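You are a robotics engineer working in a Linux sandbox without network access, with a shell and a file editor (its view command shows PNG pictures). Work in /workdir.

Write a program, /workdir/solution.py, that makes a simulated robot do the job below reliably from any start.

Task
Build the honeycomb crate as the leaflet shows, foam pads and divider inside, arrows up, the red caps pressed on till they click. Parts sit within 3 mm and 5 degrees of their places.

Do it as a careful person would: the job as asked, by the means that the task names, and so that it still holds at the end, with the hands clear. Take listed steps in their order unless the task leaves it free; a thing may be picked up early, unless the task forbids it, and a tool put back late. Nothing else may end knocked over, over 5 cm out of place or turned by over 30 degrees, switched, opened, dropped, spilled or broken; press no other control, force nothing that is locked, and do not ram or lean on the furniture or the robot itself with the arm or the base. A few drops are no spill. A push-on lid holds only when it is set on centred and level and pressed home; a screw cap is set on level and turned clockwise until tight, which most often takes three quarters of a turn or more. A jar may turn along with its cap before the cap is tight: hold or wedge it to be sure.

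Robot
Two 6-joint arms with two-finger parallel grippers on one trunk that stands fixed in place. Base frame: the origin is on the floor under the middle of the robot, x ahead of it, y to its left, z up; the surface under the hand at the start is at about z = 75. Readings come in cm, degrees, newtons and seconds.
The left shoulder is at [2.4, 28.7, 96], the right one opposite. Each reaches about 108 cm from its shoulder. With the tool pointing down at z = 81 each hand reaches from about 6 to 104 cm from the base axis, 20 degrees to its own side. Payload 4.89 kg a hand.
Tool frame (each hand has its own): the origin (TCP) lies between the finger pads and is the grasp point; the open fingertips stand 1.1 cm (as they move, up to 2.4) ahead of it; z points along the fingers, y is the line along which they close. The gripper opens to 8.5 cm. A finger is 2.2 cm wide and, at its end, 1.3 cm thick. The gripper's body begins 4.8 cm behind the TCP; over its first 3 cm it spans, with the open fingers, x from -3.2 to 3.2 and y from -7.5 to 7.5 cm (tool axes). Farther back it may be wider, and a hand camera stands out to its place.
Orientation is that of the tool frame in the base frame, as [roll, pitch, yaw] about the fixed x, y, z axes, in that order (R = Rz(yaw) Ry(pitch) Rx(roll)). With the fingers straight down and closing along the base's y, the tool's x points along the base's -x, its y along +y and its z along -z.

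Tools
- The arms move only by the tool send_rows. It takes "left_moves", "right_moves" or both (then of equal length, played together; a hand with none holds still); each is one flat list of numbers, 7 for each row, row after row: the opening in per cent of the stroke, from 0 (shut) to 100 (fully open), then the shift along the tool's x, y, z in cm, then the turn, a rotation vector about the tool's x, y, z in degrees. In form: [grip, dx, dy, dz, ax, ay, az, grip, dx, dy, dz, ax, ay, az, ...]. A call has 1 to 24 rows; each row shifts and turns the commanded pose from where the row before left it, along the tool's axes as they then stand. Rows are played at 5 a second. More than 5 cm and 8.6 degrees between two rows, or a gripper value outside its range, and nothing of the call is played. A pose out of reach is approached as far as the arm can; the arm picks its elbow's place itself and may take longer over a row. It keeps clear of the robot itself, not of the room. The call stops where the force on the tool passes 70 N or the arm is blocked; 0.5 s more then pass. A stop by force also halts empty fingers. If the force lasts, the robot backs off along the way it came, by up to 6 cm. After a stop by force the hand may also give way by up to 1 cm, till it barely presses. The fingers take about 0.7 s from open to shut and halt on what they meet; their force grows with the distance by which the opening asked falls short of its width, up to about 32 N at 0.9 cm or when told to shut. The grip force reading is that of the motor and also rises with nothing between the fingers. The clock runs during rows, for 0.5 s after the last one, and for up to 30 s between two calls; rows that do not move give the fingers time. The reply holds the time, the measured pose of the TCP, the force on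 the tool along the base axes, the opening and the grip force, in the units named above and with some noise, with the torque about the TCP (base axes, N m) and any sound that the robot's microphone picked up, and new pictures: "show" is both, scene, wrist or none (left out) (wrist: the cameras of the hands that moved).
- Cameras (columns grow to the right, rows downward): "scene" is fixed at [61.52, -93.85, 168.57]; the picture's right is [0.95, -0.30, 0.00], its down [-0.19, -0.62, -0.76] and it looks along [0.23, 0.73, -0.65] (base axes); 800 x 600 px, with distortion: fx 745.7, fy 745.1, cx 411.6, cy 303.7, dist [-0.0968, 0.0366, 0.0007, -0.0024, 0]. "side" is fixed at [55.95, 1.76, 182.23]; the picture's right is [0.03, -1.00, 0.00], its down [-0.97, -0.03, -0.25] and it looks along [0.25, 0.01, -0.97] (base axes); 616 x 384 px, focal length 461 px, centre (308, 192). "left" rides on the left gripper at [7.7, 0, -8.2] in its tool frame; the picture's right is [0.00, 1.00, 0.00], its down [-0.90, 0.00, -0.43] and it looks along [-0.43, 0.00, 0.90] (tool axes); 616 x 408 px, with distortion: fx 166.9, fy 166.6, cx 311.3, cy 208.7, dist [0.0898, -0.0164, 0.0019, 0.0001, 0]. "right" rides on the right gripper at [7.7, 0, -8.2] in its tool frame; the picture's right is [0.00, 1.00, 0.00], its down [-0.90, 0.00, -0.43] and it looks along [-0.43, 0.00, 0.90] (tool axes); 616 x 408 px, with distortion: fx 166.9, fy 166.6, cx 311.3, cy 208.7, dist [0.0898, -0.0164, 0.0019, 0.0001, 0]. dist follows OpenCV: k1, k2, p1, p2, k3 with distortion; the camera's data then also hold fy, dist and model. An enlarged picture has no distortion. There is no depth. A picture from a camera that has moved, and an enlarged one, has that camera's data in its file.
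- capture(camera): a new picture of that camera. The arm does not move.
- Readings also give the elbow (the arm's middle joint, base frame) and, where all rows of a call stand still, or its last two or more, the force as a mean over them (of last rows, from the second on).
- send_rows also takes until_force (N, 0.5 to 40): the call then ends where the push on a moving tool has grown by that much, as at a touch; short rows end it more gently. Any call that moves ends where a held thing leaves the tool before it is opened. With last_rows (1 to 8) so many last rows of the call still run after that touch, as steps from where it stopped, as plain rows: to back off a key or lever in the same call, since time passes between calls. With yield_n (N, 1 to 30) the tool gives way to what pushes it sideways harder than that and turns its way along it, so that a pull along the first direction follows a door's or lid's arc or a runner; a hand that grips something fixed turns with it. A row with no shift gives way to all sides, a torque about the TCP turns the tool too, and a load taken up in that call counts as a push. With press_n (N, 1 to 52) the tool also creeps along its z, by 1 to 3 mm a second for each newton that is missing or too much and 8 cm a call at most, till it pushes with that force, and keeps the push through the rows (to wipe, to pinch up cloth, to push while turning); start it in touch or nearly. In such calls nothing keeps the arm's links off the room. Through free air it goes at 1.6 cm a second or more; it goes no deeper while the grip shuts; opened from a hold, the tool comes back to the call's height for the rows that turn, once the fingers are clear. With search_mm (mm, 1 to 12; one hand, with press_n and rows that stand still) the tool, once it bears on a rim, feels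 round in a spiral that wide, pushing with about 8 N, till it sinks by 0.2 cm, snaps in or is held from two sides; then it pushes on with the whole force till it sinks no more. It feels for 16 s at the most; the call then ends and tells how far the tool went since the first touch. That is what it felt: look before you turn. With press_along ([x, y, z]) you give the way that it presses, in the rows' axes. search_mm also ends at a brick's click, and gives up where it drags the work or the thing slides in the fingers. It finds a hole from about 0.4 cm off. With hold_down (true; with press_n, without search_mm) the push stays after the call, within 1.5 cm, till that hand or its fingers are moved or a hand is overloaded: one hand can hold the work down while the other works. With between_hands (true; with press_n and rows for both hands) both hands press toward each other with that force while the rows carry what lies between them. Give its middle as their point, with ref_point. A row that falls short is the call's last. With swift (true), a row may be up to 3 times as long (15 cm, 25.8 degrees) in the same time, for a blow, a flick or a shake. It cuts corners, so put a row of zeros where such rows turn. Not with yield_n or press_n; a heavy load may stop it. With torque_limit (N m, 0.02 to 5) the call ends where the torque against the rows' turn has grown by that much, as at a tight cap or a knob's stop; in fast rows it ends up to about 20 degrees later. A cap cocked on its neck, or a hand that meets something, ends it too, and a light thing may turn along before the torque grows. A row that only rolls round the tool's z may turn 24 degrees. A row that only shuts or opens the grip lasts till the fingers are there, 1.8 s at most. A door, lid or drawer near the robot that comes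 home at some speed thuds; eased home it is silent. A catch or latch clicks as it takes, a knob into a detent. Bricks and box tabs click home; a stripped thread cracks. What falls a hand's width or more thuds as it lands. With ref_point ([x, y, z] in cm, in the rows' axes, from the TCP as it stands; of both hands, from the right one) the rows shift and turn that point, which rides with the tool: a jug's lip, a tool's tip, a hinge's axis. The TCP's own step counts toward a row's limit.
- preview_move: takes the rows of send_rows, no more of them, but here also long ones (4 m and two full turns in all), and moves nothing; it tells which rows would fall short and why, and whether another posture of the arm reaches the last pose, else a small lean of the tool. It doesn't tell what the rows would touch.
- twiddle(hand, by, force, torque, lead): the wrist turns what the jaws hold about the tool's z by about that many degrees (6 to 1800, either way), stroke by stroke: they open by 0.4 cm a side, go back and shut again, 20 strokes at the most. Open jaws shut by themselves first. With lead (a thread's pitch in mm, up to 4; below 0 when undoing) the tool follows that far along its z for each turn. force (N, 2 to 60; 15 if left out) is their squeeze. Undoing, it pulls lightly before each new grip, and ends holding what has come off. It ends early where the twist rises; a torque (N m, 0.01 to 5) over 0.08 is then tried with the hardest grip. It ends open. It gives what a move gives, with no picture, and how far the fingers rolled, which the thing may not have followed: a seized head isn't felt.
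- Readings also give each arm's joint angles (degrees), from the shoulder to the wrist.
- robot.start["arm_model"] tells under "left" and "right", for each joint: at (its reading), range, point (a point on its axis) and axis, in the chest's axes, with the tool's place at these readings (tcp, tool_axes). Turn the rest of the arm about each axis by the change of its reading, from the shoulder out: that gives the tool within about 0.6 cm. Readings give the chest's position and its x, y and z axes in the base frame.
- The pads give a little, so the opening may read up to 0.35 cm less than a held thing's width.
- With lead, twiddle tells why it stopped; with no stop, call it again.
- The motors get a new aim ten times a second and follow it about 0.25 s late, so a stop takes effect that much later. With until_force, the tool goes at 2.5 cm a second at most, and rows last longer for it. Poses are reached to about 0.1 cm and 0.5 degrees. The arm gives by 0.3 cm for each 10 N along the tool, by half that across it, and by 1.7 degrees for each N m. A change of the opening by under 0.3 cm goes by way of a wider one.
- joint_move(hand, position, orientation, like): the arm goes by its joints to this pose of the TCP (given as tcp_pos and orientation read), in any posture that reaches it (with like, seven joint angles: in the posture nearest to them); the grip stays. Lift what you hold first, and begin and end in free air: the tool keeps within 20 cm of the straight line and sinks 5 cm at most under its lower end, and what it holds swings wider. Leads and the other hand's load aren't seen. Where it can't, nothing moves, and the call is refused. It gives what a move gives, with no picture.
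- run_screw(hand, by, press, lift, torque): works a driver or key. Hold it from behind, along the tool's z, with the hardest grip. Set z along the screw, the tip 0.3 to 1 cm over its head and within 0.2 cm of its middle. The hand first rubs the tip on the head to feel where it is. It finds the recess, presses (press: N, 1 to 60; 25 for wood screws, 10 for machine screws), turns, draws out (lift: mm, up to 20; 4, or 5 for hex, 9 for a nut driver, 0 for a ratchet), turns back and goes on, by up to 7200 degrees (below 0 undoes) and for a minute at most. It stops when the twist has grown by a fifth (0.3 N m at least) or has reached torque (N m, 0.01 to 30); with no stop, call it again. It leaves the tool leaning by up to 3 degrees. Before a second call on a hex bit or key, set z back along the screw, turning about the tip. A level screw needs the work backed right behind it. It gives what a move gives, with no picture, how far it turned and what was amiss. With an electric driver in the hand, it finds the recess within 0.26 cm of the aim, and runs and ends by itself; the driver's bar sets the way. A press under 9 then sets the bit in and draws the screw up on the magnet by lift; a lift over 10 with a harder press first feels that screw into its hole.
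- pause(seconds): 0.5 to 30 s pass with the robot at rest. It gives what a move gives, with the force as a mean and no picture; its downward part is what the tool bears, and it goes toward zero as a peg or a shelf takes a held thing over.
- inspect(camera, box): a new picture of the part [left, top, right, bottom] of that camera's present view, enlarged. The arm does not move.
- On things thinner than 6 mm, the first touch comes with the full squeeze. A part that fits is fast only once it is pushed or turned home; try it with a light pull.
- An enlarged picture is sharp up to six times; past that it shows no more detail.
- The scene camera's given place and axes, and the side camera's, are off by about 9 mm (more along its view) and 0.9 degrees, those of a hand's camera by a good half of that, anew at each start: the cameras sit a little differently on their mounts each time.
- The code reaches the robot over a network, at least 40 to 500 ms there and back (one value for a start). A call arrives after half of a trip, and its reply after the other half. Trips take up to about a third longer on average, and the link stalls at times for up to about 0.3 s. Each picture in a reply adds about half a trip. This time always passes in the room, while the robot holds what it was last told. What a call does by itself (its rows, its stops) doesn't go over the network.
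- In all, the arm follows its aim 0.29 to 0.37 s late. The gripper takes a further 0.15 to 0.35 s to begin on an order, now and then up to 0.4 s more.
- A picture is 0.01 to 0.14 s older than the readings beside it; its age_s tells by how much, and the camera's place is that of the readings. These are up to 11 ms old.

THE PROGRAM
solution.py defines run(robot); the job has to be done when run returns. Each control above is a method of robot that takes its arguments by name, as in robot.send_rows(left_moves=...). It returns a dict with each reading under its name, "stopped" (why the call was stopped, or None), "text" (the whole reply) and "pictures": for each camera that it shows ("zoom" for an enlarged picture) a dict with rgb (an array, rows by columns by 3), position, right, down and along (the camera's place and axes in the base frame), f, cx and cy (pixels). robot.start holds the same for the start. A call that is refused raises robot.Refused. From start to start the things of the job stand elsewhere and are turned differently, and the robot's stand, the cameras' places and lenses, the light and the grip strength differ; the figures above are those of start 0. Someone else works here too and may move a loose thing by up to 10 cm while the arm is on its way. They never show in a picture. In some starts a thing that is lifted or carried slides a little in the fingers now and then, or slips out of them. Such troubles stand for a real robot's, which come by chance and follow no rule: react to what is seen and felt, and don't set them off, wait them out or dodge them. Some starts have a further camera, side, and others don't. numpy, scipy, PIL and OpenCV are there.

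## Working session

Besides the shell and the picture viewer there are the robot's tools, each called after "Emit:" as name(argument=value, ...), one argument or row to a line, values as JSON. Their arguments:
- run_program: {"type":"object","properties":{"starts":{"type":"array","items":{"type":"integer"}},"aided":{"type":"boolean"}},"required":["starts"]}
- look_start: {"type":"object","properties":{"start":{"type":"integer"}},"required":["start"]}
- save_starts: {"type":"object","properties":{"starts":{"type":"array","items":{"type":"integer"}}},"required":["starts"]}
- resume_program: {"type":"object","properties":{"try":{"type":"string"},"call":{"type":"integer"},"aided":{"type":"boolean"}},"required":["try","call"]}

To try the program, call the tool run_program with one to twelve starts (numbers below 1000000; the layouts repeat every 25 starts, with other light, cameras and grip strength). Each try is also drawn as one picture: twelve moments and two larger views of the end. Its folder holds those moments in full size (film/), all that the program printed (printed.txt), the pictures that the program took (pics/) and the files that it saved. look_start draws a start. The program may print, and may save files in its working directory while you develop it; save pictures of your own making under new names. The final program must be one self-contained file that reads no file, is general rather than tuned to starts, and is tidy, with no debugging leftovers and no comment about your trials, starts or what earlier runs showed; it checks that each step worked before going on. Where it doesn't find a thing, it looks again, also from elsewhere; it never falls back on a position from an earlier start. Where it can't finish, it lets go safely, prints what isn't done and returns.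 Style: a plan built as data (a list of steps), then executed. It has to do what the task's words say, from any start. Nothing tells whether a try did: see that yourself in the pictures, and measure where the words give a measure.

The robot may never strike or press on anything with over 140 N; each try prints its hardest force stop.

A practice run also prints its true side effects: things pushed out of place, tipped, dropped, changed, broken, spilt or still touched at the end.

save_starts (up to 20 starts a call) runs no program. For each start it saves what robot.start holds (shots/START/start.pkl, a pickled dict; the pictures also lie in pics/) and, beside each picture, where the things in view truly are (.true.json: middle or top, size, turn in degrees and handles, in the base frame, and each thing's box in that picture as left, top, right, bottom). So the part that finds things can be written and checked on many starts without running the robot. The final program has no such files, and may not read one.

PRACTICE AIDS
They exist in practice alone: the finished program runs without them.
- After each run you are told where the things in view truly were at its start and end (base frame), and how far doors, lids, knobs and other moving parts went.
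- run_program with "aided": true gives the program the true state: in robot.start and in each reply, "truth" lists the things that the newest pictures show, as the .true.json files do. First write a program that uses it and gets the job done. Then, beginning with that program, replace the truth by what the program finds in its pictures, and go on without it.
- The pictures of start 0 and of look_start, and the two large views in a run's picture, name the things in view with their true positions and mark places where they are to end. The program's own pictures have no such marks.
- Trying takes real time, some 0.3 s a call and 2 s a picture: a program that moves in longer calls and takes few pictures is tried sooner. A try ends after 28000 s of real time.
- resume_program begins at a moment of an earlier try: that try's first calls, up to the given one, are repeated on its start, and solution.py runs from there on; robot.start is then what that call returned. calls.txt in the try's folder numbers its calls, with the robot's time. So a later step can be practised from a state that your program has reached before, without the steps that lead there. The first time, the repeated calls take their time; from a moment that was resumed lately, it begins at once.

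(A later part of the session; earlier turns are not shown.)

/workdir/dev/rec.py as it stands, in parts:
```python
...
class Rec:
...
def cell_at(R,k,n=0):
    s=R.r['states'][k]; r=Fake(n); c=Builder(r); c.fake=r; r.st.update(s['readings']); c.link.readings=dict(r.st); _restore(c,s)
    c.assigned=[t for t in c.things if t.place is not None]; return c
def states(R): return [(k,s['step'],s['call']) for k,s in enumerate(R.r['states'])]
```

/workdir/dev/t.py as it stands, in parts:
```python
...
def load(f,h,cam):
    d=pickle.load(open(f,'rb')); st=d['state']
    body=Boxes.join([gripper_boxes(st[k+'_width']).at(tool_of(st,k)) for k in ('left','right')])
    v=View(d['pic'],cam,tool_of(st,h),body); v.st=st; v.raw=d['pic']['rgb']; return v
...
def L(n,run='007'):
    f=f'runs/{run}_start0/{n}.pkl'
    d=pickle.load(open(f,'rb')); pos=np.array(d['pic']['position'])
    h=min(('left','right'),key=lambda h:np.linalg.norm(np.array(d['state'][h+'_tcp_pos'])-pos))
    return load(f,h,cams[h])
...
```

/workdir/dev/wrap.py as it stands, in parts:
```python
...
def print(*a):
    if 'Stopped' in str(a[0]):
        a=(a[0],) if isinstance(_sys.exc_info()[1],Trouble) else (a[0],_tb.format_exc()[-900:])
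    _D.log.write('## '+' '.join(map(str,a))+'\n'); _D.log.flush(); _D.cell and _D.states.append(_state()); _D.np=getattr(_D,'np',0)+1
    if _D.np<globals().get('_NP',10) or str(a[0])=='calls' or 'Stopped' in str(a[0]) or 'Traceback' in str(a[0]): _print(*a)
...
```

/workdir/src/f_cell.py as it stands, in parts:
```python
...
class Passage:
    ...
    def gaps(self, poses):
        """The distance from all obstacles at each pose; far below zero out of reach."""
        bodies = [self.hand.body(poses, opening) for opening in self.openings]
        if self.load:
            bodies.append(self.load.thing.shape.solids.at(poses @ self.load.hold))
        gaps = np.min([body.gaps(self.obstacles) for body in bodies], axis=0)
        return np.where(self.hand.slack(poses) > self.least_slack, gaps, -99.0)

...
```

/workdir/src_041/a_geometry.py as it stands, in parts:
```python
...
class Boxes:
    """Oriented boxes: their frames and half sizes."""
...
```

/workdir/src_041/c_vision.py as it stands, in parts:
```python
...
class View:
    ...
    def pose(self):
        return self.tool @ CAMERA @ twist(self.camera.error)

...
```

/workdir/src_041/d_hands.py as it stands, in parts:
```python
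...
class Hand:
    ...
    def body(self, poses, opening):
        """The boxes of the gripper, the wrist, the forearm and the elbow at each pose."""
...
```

View /tmp/m2.png

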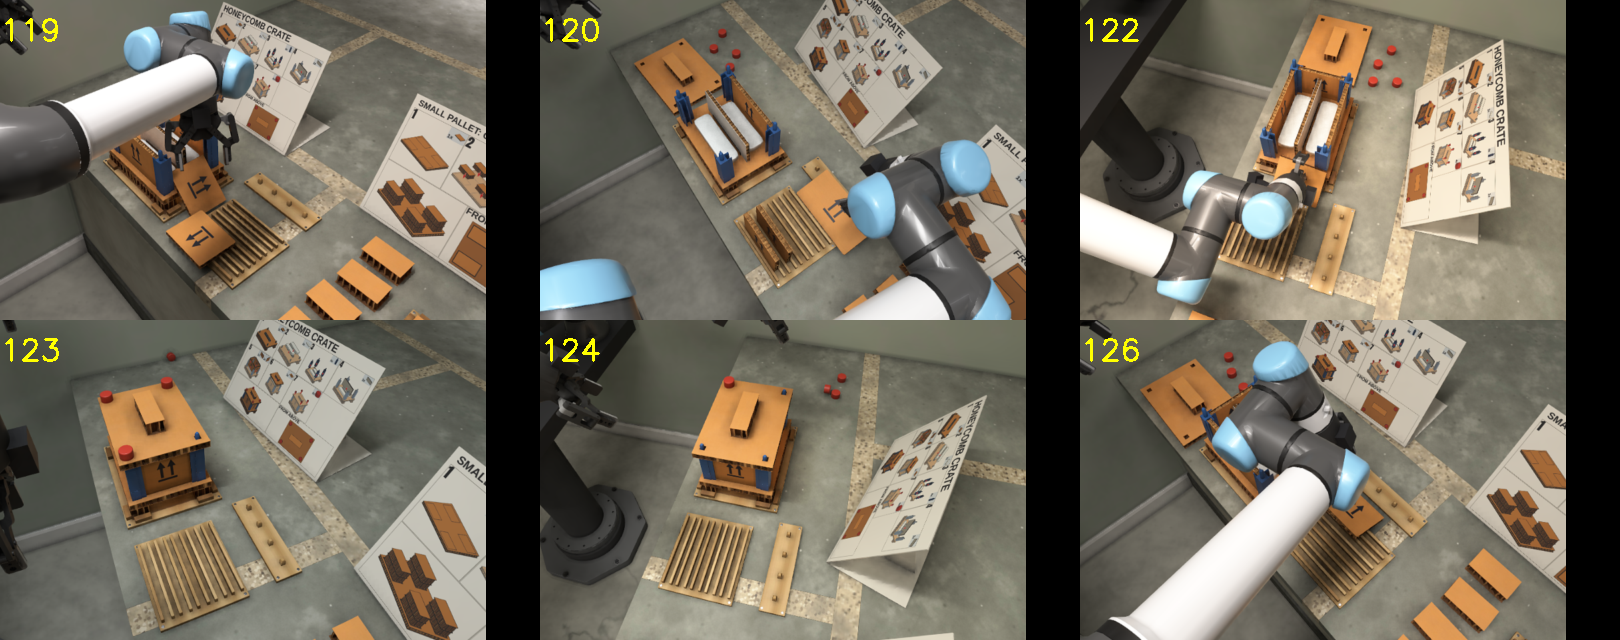

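```bash
cd /workdir; cat > dev/tk.py <<'E'
# tk.py run from to name : track of the true part, and grips / touches
import sys,re,pickle,numpy as np
d,a,b,name=sys.argv[1],int(sys.argv[2]),int(sys.argv[3]),sys.argv[4]
r=pickle.load(open(f'/workdir/runs/{d}/rec.pkl','rb')); ev=[]; seen=[]
for v in r['views']:
    if a<=v['call']<=b:
        t=v['truth'] or []; t=t['things'] if isinstance(t,dict) else t
        for x in t:
            if x['name']==name:
                c=np.r_[x['centre'],x['tilt']/10]
                if all(np.linalg.norm(c-s)>0.25 for s in seen[-3:]): seen.append(c); ev.append((v['call'],f"TRUE {x['centre']} tilt {x['tilt']} yaw {x.get('turn',x.get('yaw'))}"))
w={}
for l in open(f'/workdir/runs/{d}/log.txt'):
    m=re.match(r'(\d+) t=\S+ (\w+) rows=(\d+) (\d*) p=(\[.*?\]) o=(\[.*?\]) w=(\S+) F=(\[.*?\])(.*)',l)
    if m:
        n=int(m[1])
        if a<=n<=b and (m[4] in('3','12','15') or 'stopped' in m[9] or m[3]=='1' and not m[4] and abs(float(m[7])-w.get(m[2],0))>0.5):
            ev.append((n,f"{m[2][0]} r{m[3]} u{m[4]} {m[5]} {m[6]} w{m[7]} {m[8]} {'STOP' if 'stopped' in m[9] else ''}".replace(', ',',')))
        w[m[2]]=float(m[7])
    elif l.startswith('## ') and '##   #' not in l and a<=n<=b: ev.append((n,l.strip()[:80]))
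for n,e in sorted(ev,key=lambda e:e[0]): print(n,e)
E
python3 dev/tk.py 043_start120 372 832 'long wall' | cut -c1-110 | head -70
```

```text
373 TRUE [82.3, 4.2, 85.3] tilt 0 yaw -90.0
373 TRUE [86.4, -22.2, 76.8] tilt 75 yaw -89.0
379 r r4 u3 [86.47,-22.22,79.94] [-179.9,-0.1,90.1] w0.03 [-0.9  0.1  1.1] STOP
380 r r24 u12 [86.42,-27.8,79.92] [-179.8,-0.1,90.1] w0.03 [-0.9 -0.3  1.8] STOP
384 TRUE [86.4, -26.2, 76.8] tilt 75 yaw -90.0
411 r r4 u3 [86.46,-26.19,79.91] [179.8,-0.1,90.0] w0.0 [-0.7 -0.2  1.3] STOP
412 r r19 u12 [86.52,-26.99,79.92] [179.8,-0.1,90.0] w0.0 [-0.5 -1.7  1.4] STOP
417 TRUE [86.5, -26.6, 76.8] tilt 74 yaw -90.0
420 TRUE [82.3, 4.2, 85.3] tilt 0 yaw -90.0
443 r r4 u3 [86.51,-26.63,79.9] [-179.7,0.2,-89.7] w0.01 [-0.6 -0.2  0.8] STOP
444 r r16 u12 [86.51,-25.82,79.92] [-179.7,0.2,-89.6] w0.01 [-1.  -0.8  0.6] STOP
450 TRUE [86.5, -25.9, 76.8] tilt 74 yaw -90.0
474 r r4 u3 [86.44,-25.89,79.91] [-180.0,0.0,90.0] w0.0 [-0.3 -0.2  1. ] STOP
475 r r21 u12 [86.48,-27.87,79.93] [-180.0,0.1,90.0] w0.0 [-0.9 -0.1  1.7] STOP
481 TRUE [86.5, -27.0, 76.8] tilt 74 yaw -90.0
508 r r4 u3 [86.76,-26.78,80.0] [-180.0,0.1,90.2] w0.0 [0.  0.6 1.5] STOP
509 r r18 u12 [86.7,-35.19,79.95] [179.9,-0.1,90.2] w0.0 [-0.5  1.4  2.9] 
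514 TRUE [86.4, -33.5, 76.8] tilt 75 yaw -89.0
516 TRUE [82.3, 4.2, 85.3] tilt 0 yaw -90.0
544 r r4 u3 [86.38,-33.48,79.99] [179.9,-0.1,-179.5] w0.0 [ 0.3 -0.3  1.1] STOP
545 r r24 u12 [86.29,-22.09,79.97] [179.9,0.0,-179.5] w0.0 [ 0.1 -2.1  4.2] 
546 r r6 u12 [86.24,-19.26,79.96] [-180.0,-0.1,-179.5] w0.0 [-1.3 -2.1  4.5] 
550 TRUE [86.3, -25.2, 76.8] tilt 75 yaw -90.0
577 r r4 u3 [86.28,-25.19,79.96] [-179.9,0.2,179.8] w0.03 [-0.3  0.2  1.4] STOP
578 r r13 u12 [86.25,-19.02,79.97] [-179.8,0.1,179.8] w0.03 [-1.7 -1.8  4.2] 
613 r r4 u3 [86.21,-20.56,79.95] [-179.8,-0.2,179.9] w0.0 [-0.1 -0.3  1.6] STOP
614 r r4 u12 [86.18,-18.85,79.94] [-179.7,-0.1,179.8] w0.0 [-1.1 -2.9  4.6] 
647 r r4 u3 [88.89,-23.69,80.64] [-179.8,0.0,179.5] w0.0 [-0.1  1.4  0.9] STOP
648 r r13 u12 [88.97,-17.42,80.48] [-179.8,-0.1,179.5] w0.0 [-0.7 -1.4  3.1] 
682 r r4 u3 [86.74,-25.04,80.01] [-179.9,0.0,89.7] w0.0 [0.6 0.  1.2] STOP
683 r r22 u12 [86.8,-27.45,80.01] [-179.9,0.1,89.7] w0.0 [-0.4 -0.1  1. ] STOP
688 TRUE [86.4, -27.1, 76.8] tilt 75 yaw -90.0
717 r r4 u3 [86.31,-26.94,79.9] [179.6,-0.2,90.1] w0.01 [0.  0.4 0.2] STOP
718 r r4 u12 [86.36,-25.24,79.87] [179.5,0.0,90.0] w0.01 [-2.2 -2.4  5.5] 
723 TRUE [86.4, -25.5, 76.8] tilt 75 yaw -90.0
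725 TRUE [82.3, 4.2, 85.3] tilt 0 yaw -90.0
750 r r4 u3 [87.68,-22.72,80.26] [-179.9,-0.2,90.1] w0.0 [-0.5 -0.1  0.9] STOP
751 r r21 u12 [87.59,-25.37,80.24] [-179.8,-0.1,90.0] w0.0 [-0.6  0.5  1.1] STOP
756 TRUE [86.4, -27.4, 76.8] tilt 75 yaw -90.0
786 r r4 u3 [84.54,-28.82,79.58] [-179.8,-15.1,-90.2] w0.0 [-0.3  0.5  1. ] STOP
787 r r16 u12 [84.59,-30.55,79.62] [-179.8,-15.1,-90.3] w0.0 [0.3 0.  0.9] STOP
792 TRUE [86.4, -28.7, 76.8] tilt 75 yaw -90.0
820 r r4 u3 [86.24,-27.91,79.86] [179.4,-0.2,90.2] w0.01 [ 0.8 -0.1  0.4] STOP
821 r r4 u12 [86.17,-26.25,79.84] [179.3,-0.1,90.2] w0.01 [-0.8 -1.5  3.1] 
832 ##  2734, in _script
832 ## calls 832 pictures 236 cpu 712 clock 2553.6 wall 3002 threads 2
```

```bash
cd /workdir; python3 dev/tk.py 043_start126 620 930 'short wall' | cut -c1-110 | head -50; echo; python3 dev/tk.py 043_start124 478 868 'short wall' | cut -c1-110 | grep -v ' u3 ' | head -60
```

```text
621 TRUE [75.3, 14.6, 85.3] tilt 0 yaw 180.0
621 TRUE [83.8, -21.3, 77.1] tilt 99 yaw -92.0
628 r r4 u3 [72.5,-22.44,79.44] [179.2,-0.5,-90.0] w0.0 [0.2 0.1 0.7] 
659 r r4 u3 [83.74,-21.38,80.04] [179.6,0.1,-90.4] w0.02 [1.  0.1 0.8] STOP
660 r r10 u12 [83.8,-19.99,80.04] [179.6,0.1,-90.3] w0.02 [0.6 0.3 0.1] STOP
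693 r r4 u3 [83.84,-21.34,80.03] [-179.8,0.2,89.7] w0.0 [0.6 0.  1.1] STOP
694 r r4 u12 [83.9,-23.07,80.03] [-179.9,0.1,89.7] w0.0 [0.1 1.9 4.3] 
728 r r4 u3 [83.8,-21.35,80.1] [-179.8,0.0,132.9] w0.0 [ 0.5 -0.6  0.8] STOP
729 r r4 u12 [82.73,-20.2,80.31] [180.0,0.3,132.9] w0.0 [ 4.  -4.1  6.5] 
762 r r4 u3 [83.83,-21.29,80.11] [-179.8,-0.3,133.0] w0.0 [0.2 0.2 1.2] STOP
763 r r4 u12 [82.63,-22.45,80.31] [179.8,-0.2,133.0] w0.0 [3.7 2.4 6.7] 
798 r r4 u3 [83.63,-21.46,80.13] [-179.8,0.3,178.3] w0.04 [-0.2 -0.1  0.6] STOP
799 r r10 u12 [83.81,-16.68,80.09] [-179.8,0.3,178.4] w0.04 [-0.3 -2.   3.7] 
837 r r4 u3 [83.63,-21.41,80.15] [179.8,0.6,-179.9] w0.01 [ 1.  -0.3  1.3] STOP
838 r r4 u12 [83.68,-23.06,80.12] [179.7,0.6,-179.9] w0.01 [1.2 2.7 4.4] 
874 r r4 u3 [84.73,-20.91,80.0] [179.9,-0.2,43.4] w0.02 [0.  0.1 0.5] STOP
875 r r4 u12 [83.54,-22.1,80.14] [179.8,-0.5,43.3] w0.02 [3.8 2.7 7.1] 
880 TRUE [82.9, -22.1, 77.1] tilt 100 yaw -91.0
908 r r4 u3 [84.36,-22.75,79.99] [179.9,0.0,-135.1] w0.0 [1.  0.5 1.6] STOP
909 r r13 u12 [79.93,-18.35,80.38] [-180.0,0.0,-135.1] w0.0 [ 1.1 -1.   3. ] 
914 TRUE [81.2, -20.0, 77.4] tilt 113 yaw -90.0
916 TRUE [75.3, 14.6, 85.3] tilt 0 yaw 180.0
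927 ## ate
927 ## calls 928 pictures 261 cpu 684 clock 2607.2 wall 3001 threads 2

478 r r1 u [75.55,-20.59,105.35] [180.0,1.0,-117.9] w0.0 [0.2 0.5 0.4] 
478 ## DROP short wall row 13
478 ## the short wall slipped out of the fingers; trying again
481 TRUE [71.4, -29.3, 77.5] tilt 90 yaw -93.0
481 TRUE [75.0, 14.7, 85.3] tilt 0 yaw -180.0
510 r r7 u12 [71.2,-32.46,80.36] [-179.9,-0.3,177.1] w0.0 [1.  1.1 4. ] 
514 TRUE [71.5, -31.3, 77.5] tilt 90 yaw -93.0
542 r r10 u12 [66.71,-31.08,80.38] [179.8,-0.2,-92.9] w0.0 [ 2.  -0.6  5.6] 
546 TRUE [70.8, -31.1, 77.5] tilt 90 yaw -91.0
575 r r4 u12 [69.48,-32.29,80.36] [179.8,0.0,-135.7] w0.02 [1.2 2.5 4.3] 
608 r r4 u12 [72.98,-31.95,80.38] [-179.8,0.0,134.8] w0.0 [-2.1  0.9  5.6] 
612 TRUE [71.5, -31.8, 77.5] tilt 90 yaw -91.0
612 TRUE [75.0, 14.7, 85.3] tilt 0 yaw -180.0
639 r r7 u12 [72.15,-32.35,80.38] [179.8,-0.1,-90.2] w0.0 [-0.1  0.2  1.6] STOP
672 r r16 u12 [63.51,-25.33,79.9] [180.0,0.2,-134.6] w0.02 [-0.8  0.1  0.2] 
677 TRUE [70.8, -30.3, 77.5] tilt 90 yaw -90.0
706 r r13 u12 [66.77,-26.75,80.38] [-180.0,0.2,-134.5] w0.02 [ 1.9 -2.   6.5] 
710 TRUE [69.8, -21.0, 77.5] tilt 90 yaw -91.0
740 r r10 u12 [69.3,-20.75,80.37] [179.3,0.0,135.7] w0.01 [1.6 1.9 4.7] 
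744 TRUE [68.1, -23.0, 77.5] tilt 90 yaw -91.0
744 TRUE [75.0, 14.7, 85.3] tilt 0 yaw -180.0
774 r r19 u12 [67.42,-33.38,80.36] [-179.7,0.5,-89.4] w0.0 [0.1 1.2 3.1] 
779 TRUE [68.6, -28.0, 77.5] tilt 90 yaw -91.0
810 r r7 u12 [66.29,-30.2,80.38] [179.8,0.0,135.4] w0.0 [0.7 2.8 5.5] 
815 TRUE [67.3, -29.4, 77.5] tilt 90 yaw -91.0
847 r r1 u [63.25,-32.32,79.46] [-133.3,0.0,-90.3] w2.14 [-1.2  0.6  6.8] 
848 r r13 u15 [64.68,-32.33,85.12] [-133.0,0.1,-89.9] w0.98 [ 0.  -0.1 -0.3] 
854 TRUE [75.3, -6.4, 97.8] tilt 1 yaw -179.0
854 TRUE [75.0, 14.7, 85.3] tilt 0 yaw -180.0
867 r r1 u [72.09,-6.44,91.3] [178.9,-0.9,-179.8] w1.94 [ 0.2  0.9 -0.4] 
```

```bash
cd /workdir; python3 dev/tk.py 043_start122 386 815 'short wall' | cut -c1-110 | grep -v ' u3 ' | head -50; echo; python3 dev/tk.py 043_start119 459 918 'short wall' | cut -c1-110 | grep -v ' u3 ' | head -60
```

```text
388 r r1 u [75.88,-16.49,104.21] [174.2,-0.8,158.1] w0.01 [ 0.2 -1.5 -0.4] 
388 ## DROP short wall row 24
388 ## the short wall slipped out of the fingers; trying again
390 TRUE [66.4, -24.5, 80.8] tilt 0 yaw -90.0
390 TRUE [76.7, -11.6, 79.0] tilt 56 yaw -3.0
425 r r1 u [66.4,-21.68,85.25] [-180.0,-15.0,-90.3] w1.02 [-0.1  0.7  0.4] 
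430 r r1 u [75.37,-10.54,105.47] [-179.9,-15.1,-61.7] w0.01 [-0.6 -0.2  0.5] 
430 ## DROP short wall row 13
430 ## the short wall slipped out of the fingers; trying again
434 TRUE [71.0, -20.6, 77.5] tilt 90 yaw -95.0
434 TRUE [76.8, -11.1, 79.0] tilt 46 yaw -3.0
529 r r16 u12 [77.35,-34.54,79.2] [-179.8,0.4,179.9] w0.0 [ 0.3  1.2 -0.3] 
643 r r10 u12 [66.05,-19.16,80.39] [179.7,0.0,83.9] w0.02 [ 2.3 -0.9  4.9] 
649 TRUE [68.4, -20.3, 77.5] tilt 90 yaw -95.0
680 r r6 u12 [66.74,-18.47,80.39] [179.8,0.3,134.6] w0.01 [ 0.8 -1.5  4.1] 
685 TRUE [67.3, -19.1, 77.5] tilt 90 yaw -96.0
717 l r1 u [63.42,-17.7,79.46] [-133.6,0.2,-96.2] w2.12 [-0.7  0.4  4.8] 
718 l r13 u15 [64.88,-17.94,85.25] [-133.2,0.5,-96.6] w1.0 [0.2 0.4 0. ] 
723 TRUE [74.9, 14.9, 97.7] tilt 0 yaw 180.0
723 TRUE [76.7, -11.0, 79.0] tilt 46 yaw -4.0
738 l r3 u8 [76.21,14.57,91.43] [179.0,1.4,179.9] w1.0 [ 0.1 -0.3  1.5] STOP
739 l r1 u [76.2,14.57,91.43] [179.0,1.4,179.9] w2.02 [-0.2 -0.3 -0.2] 
741 TRUE [75.2, 14.7, 85.3] tilt 0 yaw 180.0
748 r r12 u12 [82.3,-12.25,82.11] [144.0,0.2,176.8] w0.02 [-2.4 -2.6  4. ] 
753 TRUE [77.3, -10.9, 78.9] tilt 44 yaw -4.0
781 r r12 u12 [78.22,-11.79,82.34] [143.7,0.3,179.7] w0.01 [-0.1  0.4  0.5] STOP
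814 r r10 u12 [78.18,-11.77,82.38] [143.9,0.0,179.9] w0.0 [-1.  -2.   2.8] STOP
815 ## e 2426, in dislodge
815 ## calls 815 pictures 226 cpu 744 clock 2287.4 wall 3000 threads 2

461 r r1 u [76.29,-16.38,105.15] [179.0,-9.6,-75.3] w0.0 [-0.2 -0.8  0.6] 
461 ## DROP short wall row 10
461 ## the short wall slipped out of the fingers; trying again
463 TRUE [65.5, -24.5, 80.8] tilt 12 yaw -90.0
463 TRUE [71.9, -20.8, 77.5] tilt 90 yaw -90.0
495 r r1 u [64.52,-21.69,85.02] [-167.2,-14.5,-93.8] w1.0 [ 0.1 -1.  -0.3] 
500 r r1 u [73.18,1.42,106.24] [-175.4,-17.4,-33.9] w0.0 [ 0.2 -0.5 -0.2] 
500 ## DROP short wall row 21
500 ## the short wall slipped out of the fingers; trying again
503 TRUE [75.1, -9.8, 80.1] tilt 90 yaw -90.0
554 r r4 u12 [72.15,-9.49,84.5] [-168.0,0.2,179.9] w0.0 [-0.2 -0.3  0.6] 
558 TRUE [75.1, -10.1, 79.5] tilt 90 yaw -90.0
727 TRUE [75.1, -10.6, 80.0] tilt 90 yaw -90.0
727 TRUE [72.0, -21.0, 77.5] tilt 90 yaw -90.0
751 r r12 u12 [66.28,-21.01,80.47] [168.3,0.0,-90.0] w0.02 [2.7 0.1 6.1] 
755 TRUE [69.1, -21.0, 77.5] tilt 90 yaw -90.0
784 r r9 u12 [66.55,-18.92,80.66] [167.8,-14.7,-133.9] w0.01 [ 2.6 -1.6  5.6] 
788 TRUE [74.9, -9.9, 79.7] tilt 90 yaw -92.0
788 TRUE [67.3, -19.3, 77.5] tilt 90 yaw -91.0
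820 l r1 u [63.67,-18.33,79.48] [143.5,0.5,88.7] w2.71 [-1.2 -0.9  8. ] 
821 l r16 u15 [66.09,-18.25,86.37] [143.4,0.8,88.5] w1.04 [-0.7 -0.3  0.4] 
822 ## the short wall is caught; trying again
825 l r24 u4 [66.26,-18.15,85.56] [143.0,1.2,88.8] w1.01 [0.2 0.3 1.1] STOP
826 l r1 u [66.21,-18.09,85.6] [143.1,1.2,88.2] w1.99 [-0.7  0.4 -0.2] 
832 TRUE [75.0, -9.6, 79.8] tilt 90 yaw -90.0
832 TRUE [68.5, -19.5, 77.5] tilt 90 yaw -90.0
865 r r7 u12 [67.37,-24.54,80.37] [-179.8,0.0,135.4] w0.0 [1.  1.3 5.1] 
869 TRUE [67.3, -20.9, 77.5] tilt 90 yaw -90.0
897 l r1 u [63.48,-24.09,79.55] [-144.0,-0.4,-89.7] w2.62 [-0.5  1.6  6.6] 
898 l r16 u15 [66.1,-23.93,86.37] [-144.5,-0.6,-89.7] w1.06 [ 0.1 -0.4  0.9] 
900 ## there is no free way for the left hand; trying again
909 l r24 u4 [65.68,-23.76,86.32] [-144.4,-0.7,-90.2] w1.0 [ 0.3 -0.8  1.1] STOP
910 l r1 u [65.61,-23.82,86.33] [-144.4,-0.7,-90.2] w1.97 [ 0.1 -0.1 -0.1] 
916 TRUE [67.1, -20.7, 77.5] tilt 90 yaw -91.0
917 ## ne 2500, in persist
917 ## calls 918 pictures 259 cpu 708 clock 2558.7 wall 3000 threads 2
918 TRUE [75.0, -9.6, 79.8] tilt 90 yaw -90.0
```

```bash
cd /workdir; grep -E '^(822|899|900) t=' runs/043_start119/log.txt | cut -c1-330; sed -n 1,60p dev/cases.py; cat > /tmp/a.py <<'E'
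exec(open('/workdir/dev/rec.py').read())
R=Rec('043_start119'); print(states(R)[-8:])
for k,step,call in states(R):
    if call in (822,899,900):
        c=cell_at(R,k,19); L,Rr=c.hands
        print(call,L.pose[:3,3],Rr.pose[:3,3],'gap',L.body(L.pose[None],1).gaps(Rr.boxes,far=20))
        b=L.boxes; o=Rr.boxes
        G=np.array([[Boxes(b.frames[i:i+1],b.half[i:i+1]).gaps(Boxes(o.frames[j:j+1],o.half[j:j+1]),far=30)[0] for j in range(len(o.half))] for i in range(len(b.half))])
        for idx in np.argsort(G.ravel())[:4]: print('  ',divmod(idx,len(o.half)),G.ravel()[idx].round(1))
        print(c.link.readings['left_elbow'],c.link.readings['right_elbow'],c.link.readings['left_joint angles'],c.link.readings['right_joint angles'])
E
python3 /tmp/a.py
```

```text
822 t=2253.4 left rows=6 20 p=[66.19, -18.17, 87.88] o=[143.3, 0.8, 88.5] w=1.01 F=[-0.5  0.5 -0.8]  ['can: row 4 (row 4: the arm would meet the other arm; short by 0.4 cm and 0.0 degrees)']
899 t=2504.0 left rows=6 20 p=[66.27, -23.91, 88.26] o=[-144.4, -0.6, -89.7] w=1.06 F=[ 0.2 -0.3 -0.2]  ['can: row 5 (row 5: the arm would meet the other arm; short by 0.5 cm and 0.0 degrees)']
900 t=2512.3 left rows=24 10 p=[65.64, -23.82, 88.24] o=[-144.4, -0.6, -90.2] w=1.0 F=[ 0.5 -0.9 -0.5]  ['can: row 2 (row 2: the arm would meet the other arm; short by 0.4 cm and 0.0 degrees)']
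# drop cases: the cell's belief at a slip, the views after it, and the true poses
exec(open('/workdir/dev/rec.py').read())
import re,os
def things_of(d):
    t=d['truth'] or []; return t['things'] if isinstance(t,dict) else t
def true_pose(shape,x,views):
    R=Rotation.from_euler('zyx',[[x['yaw'],p,r] for p in range(-88,89,2) for r in range(-180,180,2)],degrees=True) if 0 else Rotation.from_euler('xyz',[[r,p,x['yaw']] for p in range(-90,91,2) for r in range(-180,180,2)],degrees=True)
    M=R.as_matrix(); M=M[np.abs(np.degrees(np.arccos(M[:,2,2].clip(-1,1)))-x['tilt'])<1.5]
    P=np.tile(np.eye(4),(len(M),1,1)); P[:,:3,:3]=M; P[:,:3,3]=x['centre']; P=P@shift(*-centre_of(shape))
    if shape is POST: P=(P[:,None]@shift(*shape.middle)@spun(4)@shift(*-shape.middle)).reshape(-1,4,4)
    m=Matcher(shape,views); p=P[np.argmax(m.rate(P,0.2))]
    return m.fit(p,(.2,.2,.2,2,2,2),tries=500)
def centre_of(shape): return shape.middle
def collect(run):
    R=Rec(run); out=[]; n=0; calls=[]
    for l in open(R.d+'/log.txt'):
        m=re.match(r'(\d+) t=',l)
        if m: n=int(m[1])
        if l.startswith('## the') and 'slipped' in l: calls.append((n,l[7:l.index(' slipped')]))
    for n,name in calls:
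        k=[k for k,s in enumerate(R.r['states']) if s['call']==n][-1]; st=R.r['states'][k]
        ids=[i for i,d in enumerate(R.r['views']) if d['call']>n][:4]; truth=[]
        for i in ids:
            for x in things_of(R.r['views'][i]):
                if not any(x['name']==u['name'] and np.linalg.norm(np.subtract(x['centre'],u['centre']))<.5 for u in truth): truth.append(x)
        poses={}; left=list(truth)
        for j,(nm,p,h,s) in sorted(enumerate(st['things']),key=lambda a:a[1][3]=='lost'):
            c=apply(p,SN[nm].middle); xs=[x for x in left if SH[x['name']] is SN[nm]]
            if not xs: continue
            x=min(xs,key=lambda x:np.linalg.norm(c-x['centre'])); d=np.linalg.norm(c-x['centre'])
            if s!='lost' and d>2.5: continue
            left.remove(x)
            if s=='lost' or d>.45: f=true_pose(SN[nm],x,[R.v(i) for i in ids]); poses[j]=f.pose; print(run[4:],n,nm,s,show(f.pose).round(1),round(f.edges,2))
        out.append(dict(run=run,k=k,call=n,name=name,views=ids,poses=poses))
    return out
def cases(): return pickle.load(open('/workdir/dev/cases.pkl','rb')) if os.path.exists('/workdir/dev/cases.pkl') else []
def case_cell(c,true=True):
    R=Rec(c['run']); cell=cell_at(R,c['k'],int(c['run'].split('start')[1])%25); lost=[t for t in cell.things if t.state=='lost'][-1]
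    if true:
        for j,p in c['poses'].items(): cell.things[j].pose=p; cell.things[j].state='loose' if cell.things[j].state=='lost' else cell.things[j].state
    return R,cell,lost
if __name__=='__main__' and len(sys.argv)>1 and sys.argv[0].endswith('cases.py'):
    old=[c for c in cases() if c['run'] not in sys.argv[1:]]
    pickle.dump(old+[c for r in sys.argv[1:] for c in collect(r)],open('/workdir/dev/cases.pkl','wb'))
[(24, 14, 899), (25, 14, 900), (26, 14, 900), (27, 14, 902), (28, 14, 905), (29, 14, 907), (30, 14, 908), (31, 14, 918)]
822 [ 66.09 -18.25  86.37] [ 55.72 -15.46 112.77] gap [0]
   (np.int64(12), np.int64(1)) 0
   (np.int64(12), np.int64(0)) 0
   (np.int64(15), np.int64(1)) 2
   (np.int64(15), np.int64(0)) 2
[29.81, 19.52, 123.03] [0.45, -41.68, 138.19] [42.3, 50.6, 0.0, 73.8, 154.2, 112.4, -55.0] [4.7, -7.4, 0.0, 112.5, 133.0, 68.3, -34.9]
822 [ 66.19 -18.17  87.88] [ 55.72 -15.46 112.77] gap [0]
   (np.int64(12), np.int64(1)) 0
   (np.int64(12), np.int64(0)) 0
   (np.int64(15), np.int64(0)) 0
   (np.int64(15), np.int64(1)) 1
[29.56, 19.91, 123.54] [0.45, -41.68, 138.19] [42.2, 49.5, 0.0, 73.5, 152.8, 112.4, -55.1] [4.7, -7.4, 0.0, 112.5, 133.0, 68.3, -34.9]
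899 [ 66.1  -23.93  86.37] [ 55.66 -15.77 112.94] gap [3]
   (np.int64(12), np.int64(14)) 3
   (np.int64(12), np.int64(10)) 3
   (np.int64(12), np.int64(11)) 3
   (np.int64(15), np.int64(14)) 4
[30.2, 16.37, 119.4] [0.35, -41.82, 137.72] [45.4, 56.4, 0.0, 60.8, 144.1, 114.2, 130.1] [4.2, -7.7, 0.0, 112.2, 131.9, 68.0, -35.7]
900 [ 66.27 -23.91  88.26] [ 55.66 -15.77 112.94] gap [1]
   (np.int64(12), np.int64(10)) 1
   (np.int64(15), np.int64(14)) 2
   (np.int64(12), np.int64(14)) 2
   (np.int64(16), np.int64(0)) 2
[30.2, 16.31, 120.29] [0.35, -41.82, 137.72] [45.3, 55.2, 0.0, 60.2, 142.3, 114.2, 130.0] [4.2, -7.7, 0.0, 112.2, 131.9, 68.0, -35.7]
900 [ 65.64 -23.82  88.24] [ 55.66 -15.77 112.94] gap [1]
   (np.int64(12), np.int64(14)) 1
   (np.int64(15), np.int64(14)) 2
   (np.int64(12), np.int64(10)) 2
   (np.int64(16), np.int64(0)) 2
[29.86, 16.78, 120.66] [0.35, -41.82, 137.72] [45.5, 54.5, 0.0, 61.6, 143.2, 114.0, 129.7] [4.2, -7.7, 0.0, 112.2, 131.9, 68.0, -35.7]
```

```bash
cd /workdir; ls; ls dev; wc -l src/*.py; ls runs | tail -20; diff -rq src src_041
```

```text
__pycache__
dev
pics
runs
shots
solution.py
src
src_025
src_027
src_029
src_030
src_035
src_040
src_041
start0
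summ.py
build.sh
cams0.pkl
cases.pkl
cases.py
drop.py
ed.py
ends.py
fake.py
final_042.py
hov.py
keep0.py
kin.py
kin2.py
lg.sh
lib0.py
lib1.py
meas1.py
mech1.py
mech2.py
mont.py
rec.py
res.py
sm.sh
t.py
tk.py
tr.py
vis0.py
wrap.py
x1.py
x2.py
x3.py
   182 src/a_geometry.py
   242 src/b_parts.py
   405 src/c_vision.py
   205 src/d_hands.py
   124 src/e_grips.py
   516 src/f_cell.py
   207 src/g_choice.py
   333 src/h_handler.py
   342 src/i_builder.py
    47 src/j_plan.py
  2603 total
042_start108
042_start109
042_start110
042_start111
042_start112
042_start113
042_start114
042_start115
043_start116
043_start117
043_start118
043_start119
043_start120
043_start121
043_start122
043_start123
043_start124
043_start125
043_start126
043_start127
Files src/f_cell.py and src_041/f_cell.py differ
Files src/j_plan.py and src_041/j_plan.py differ
```

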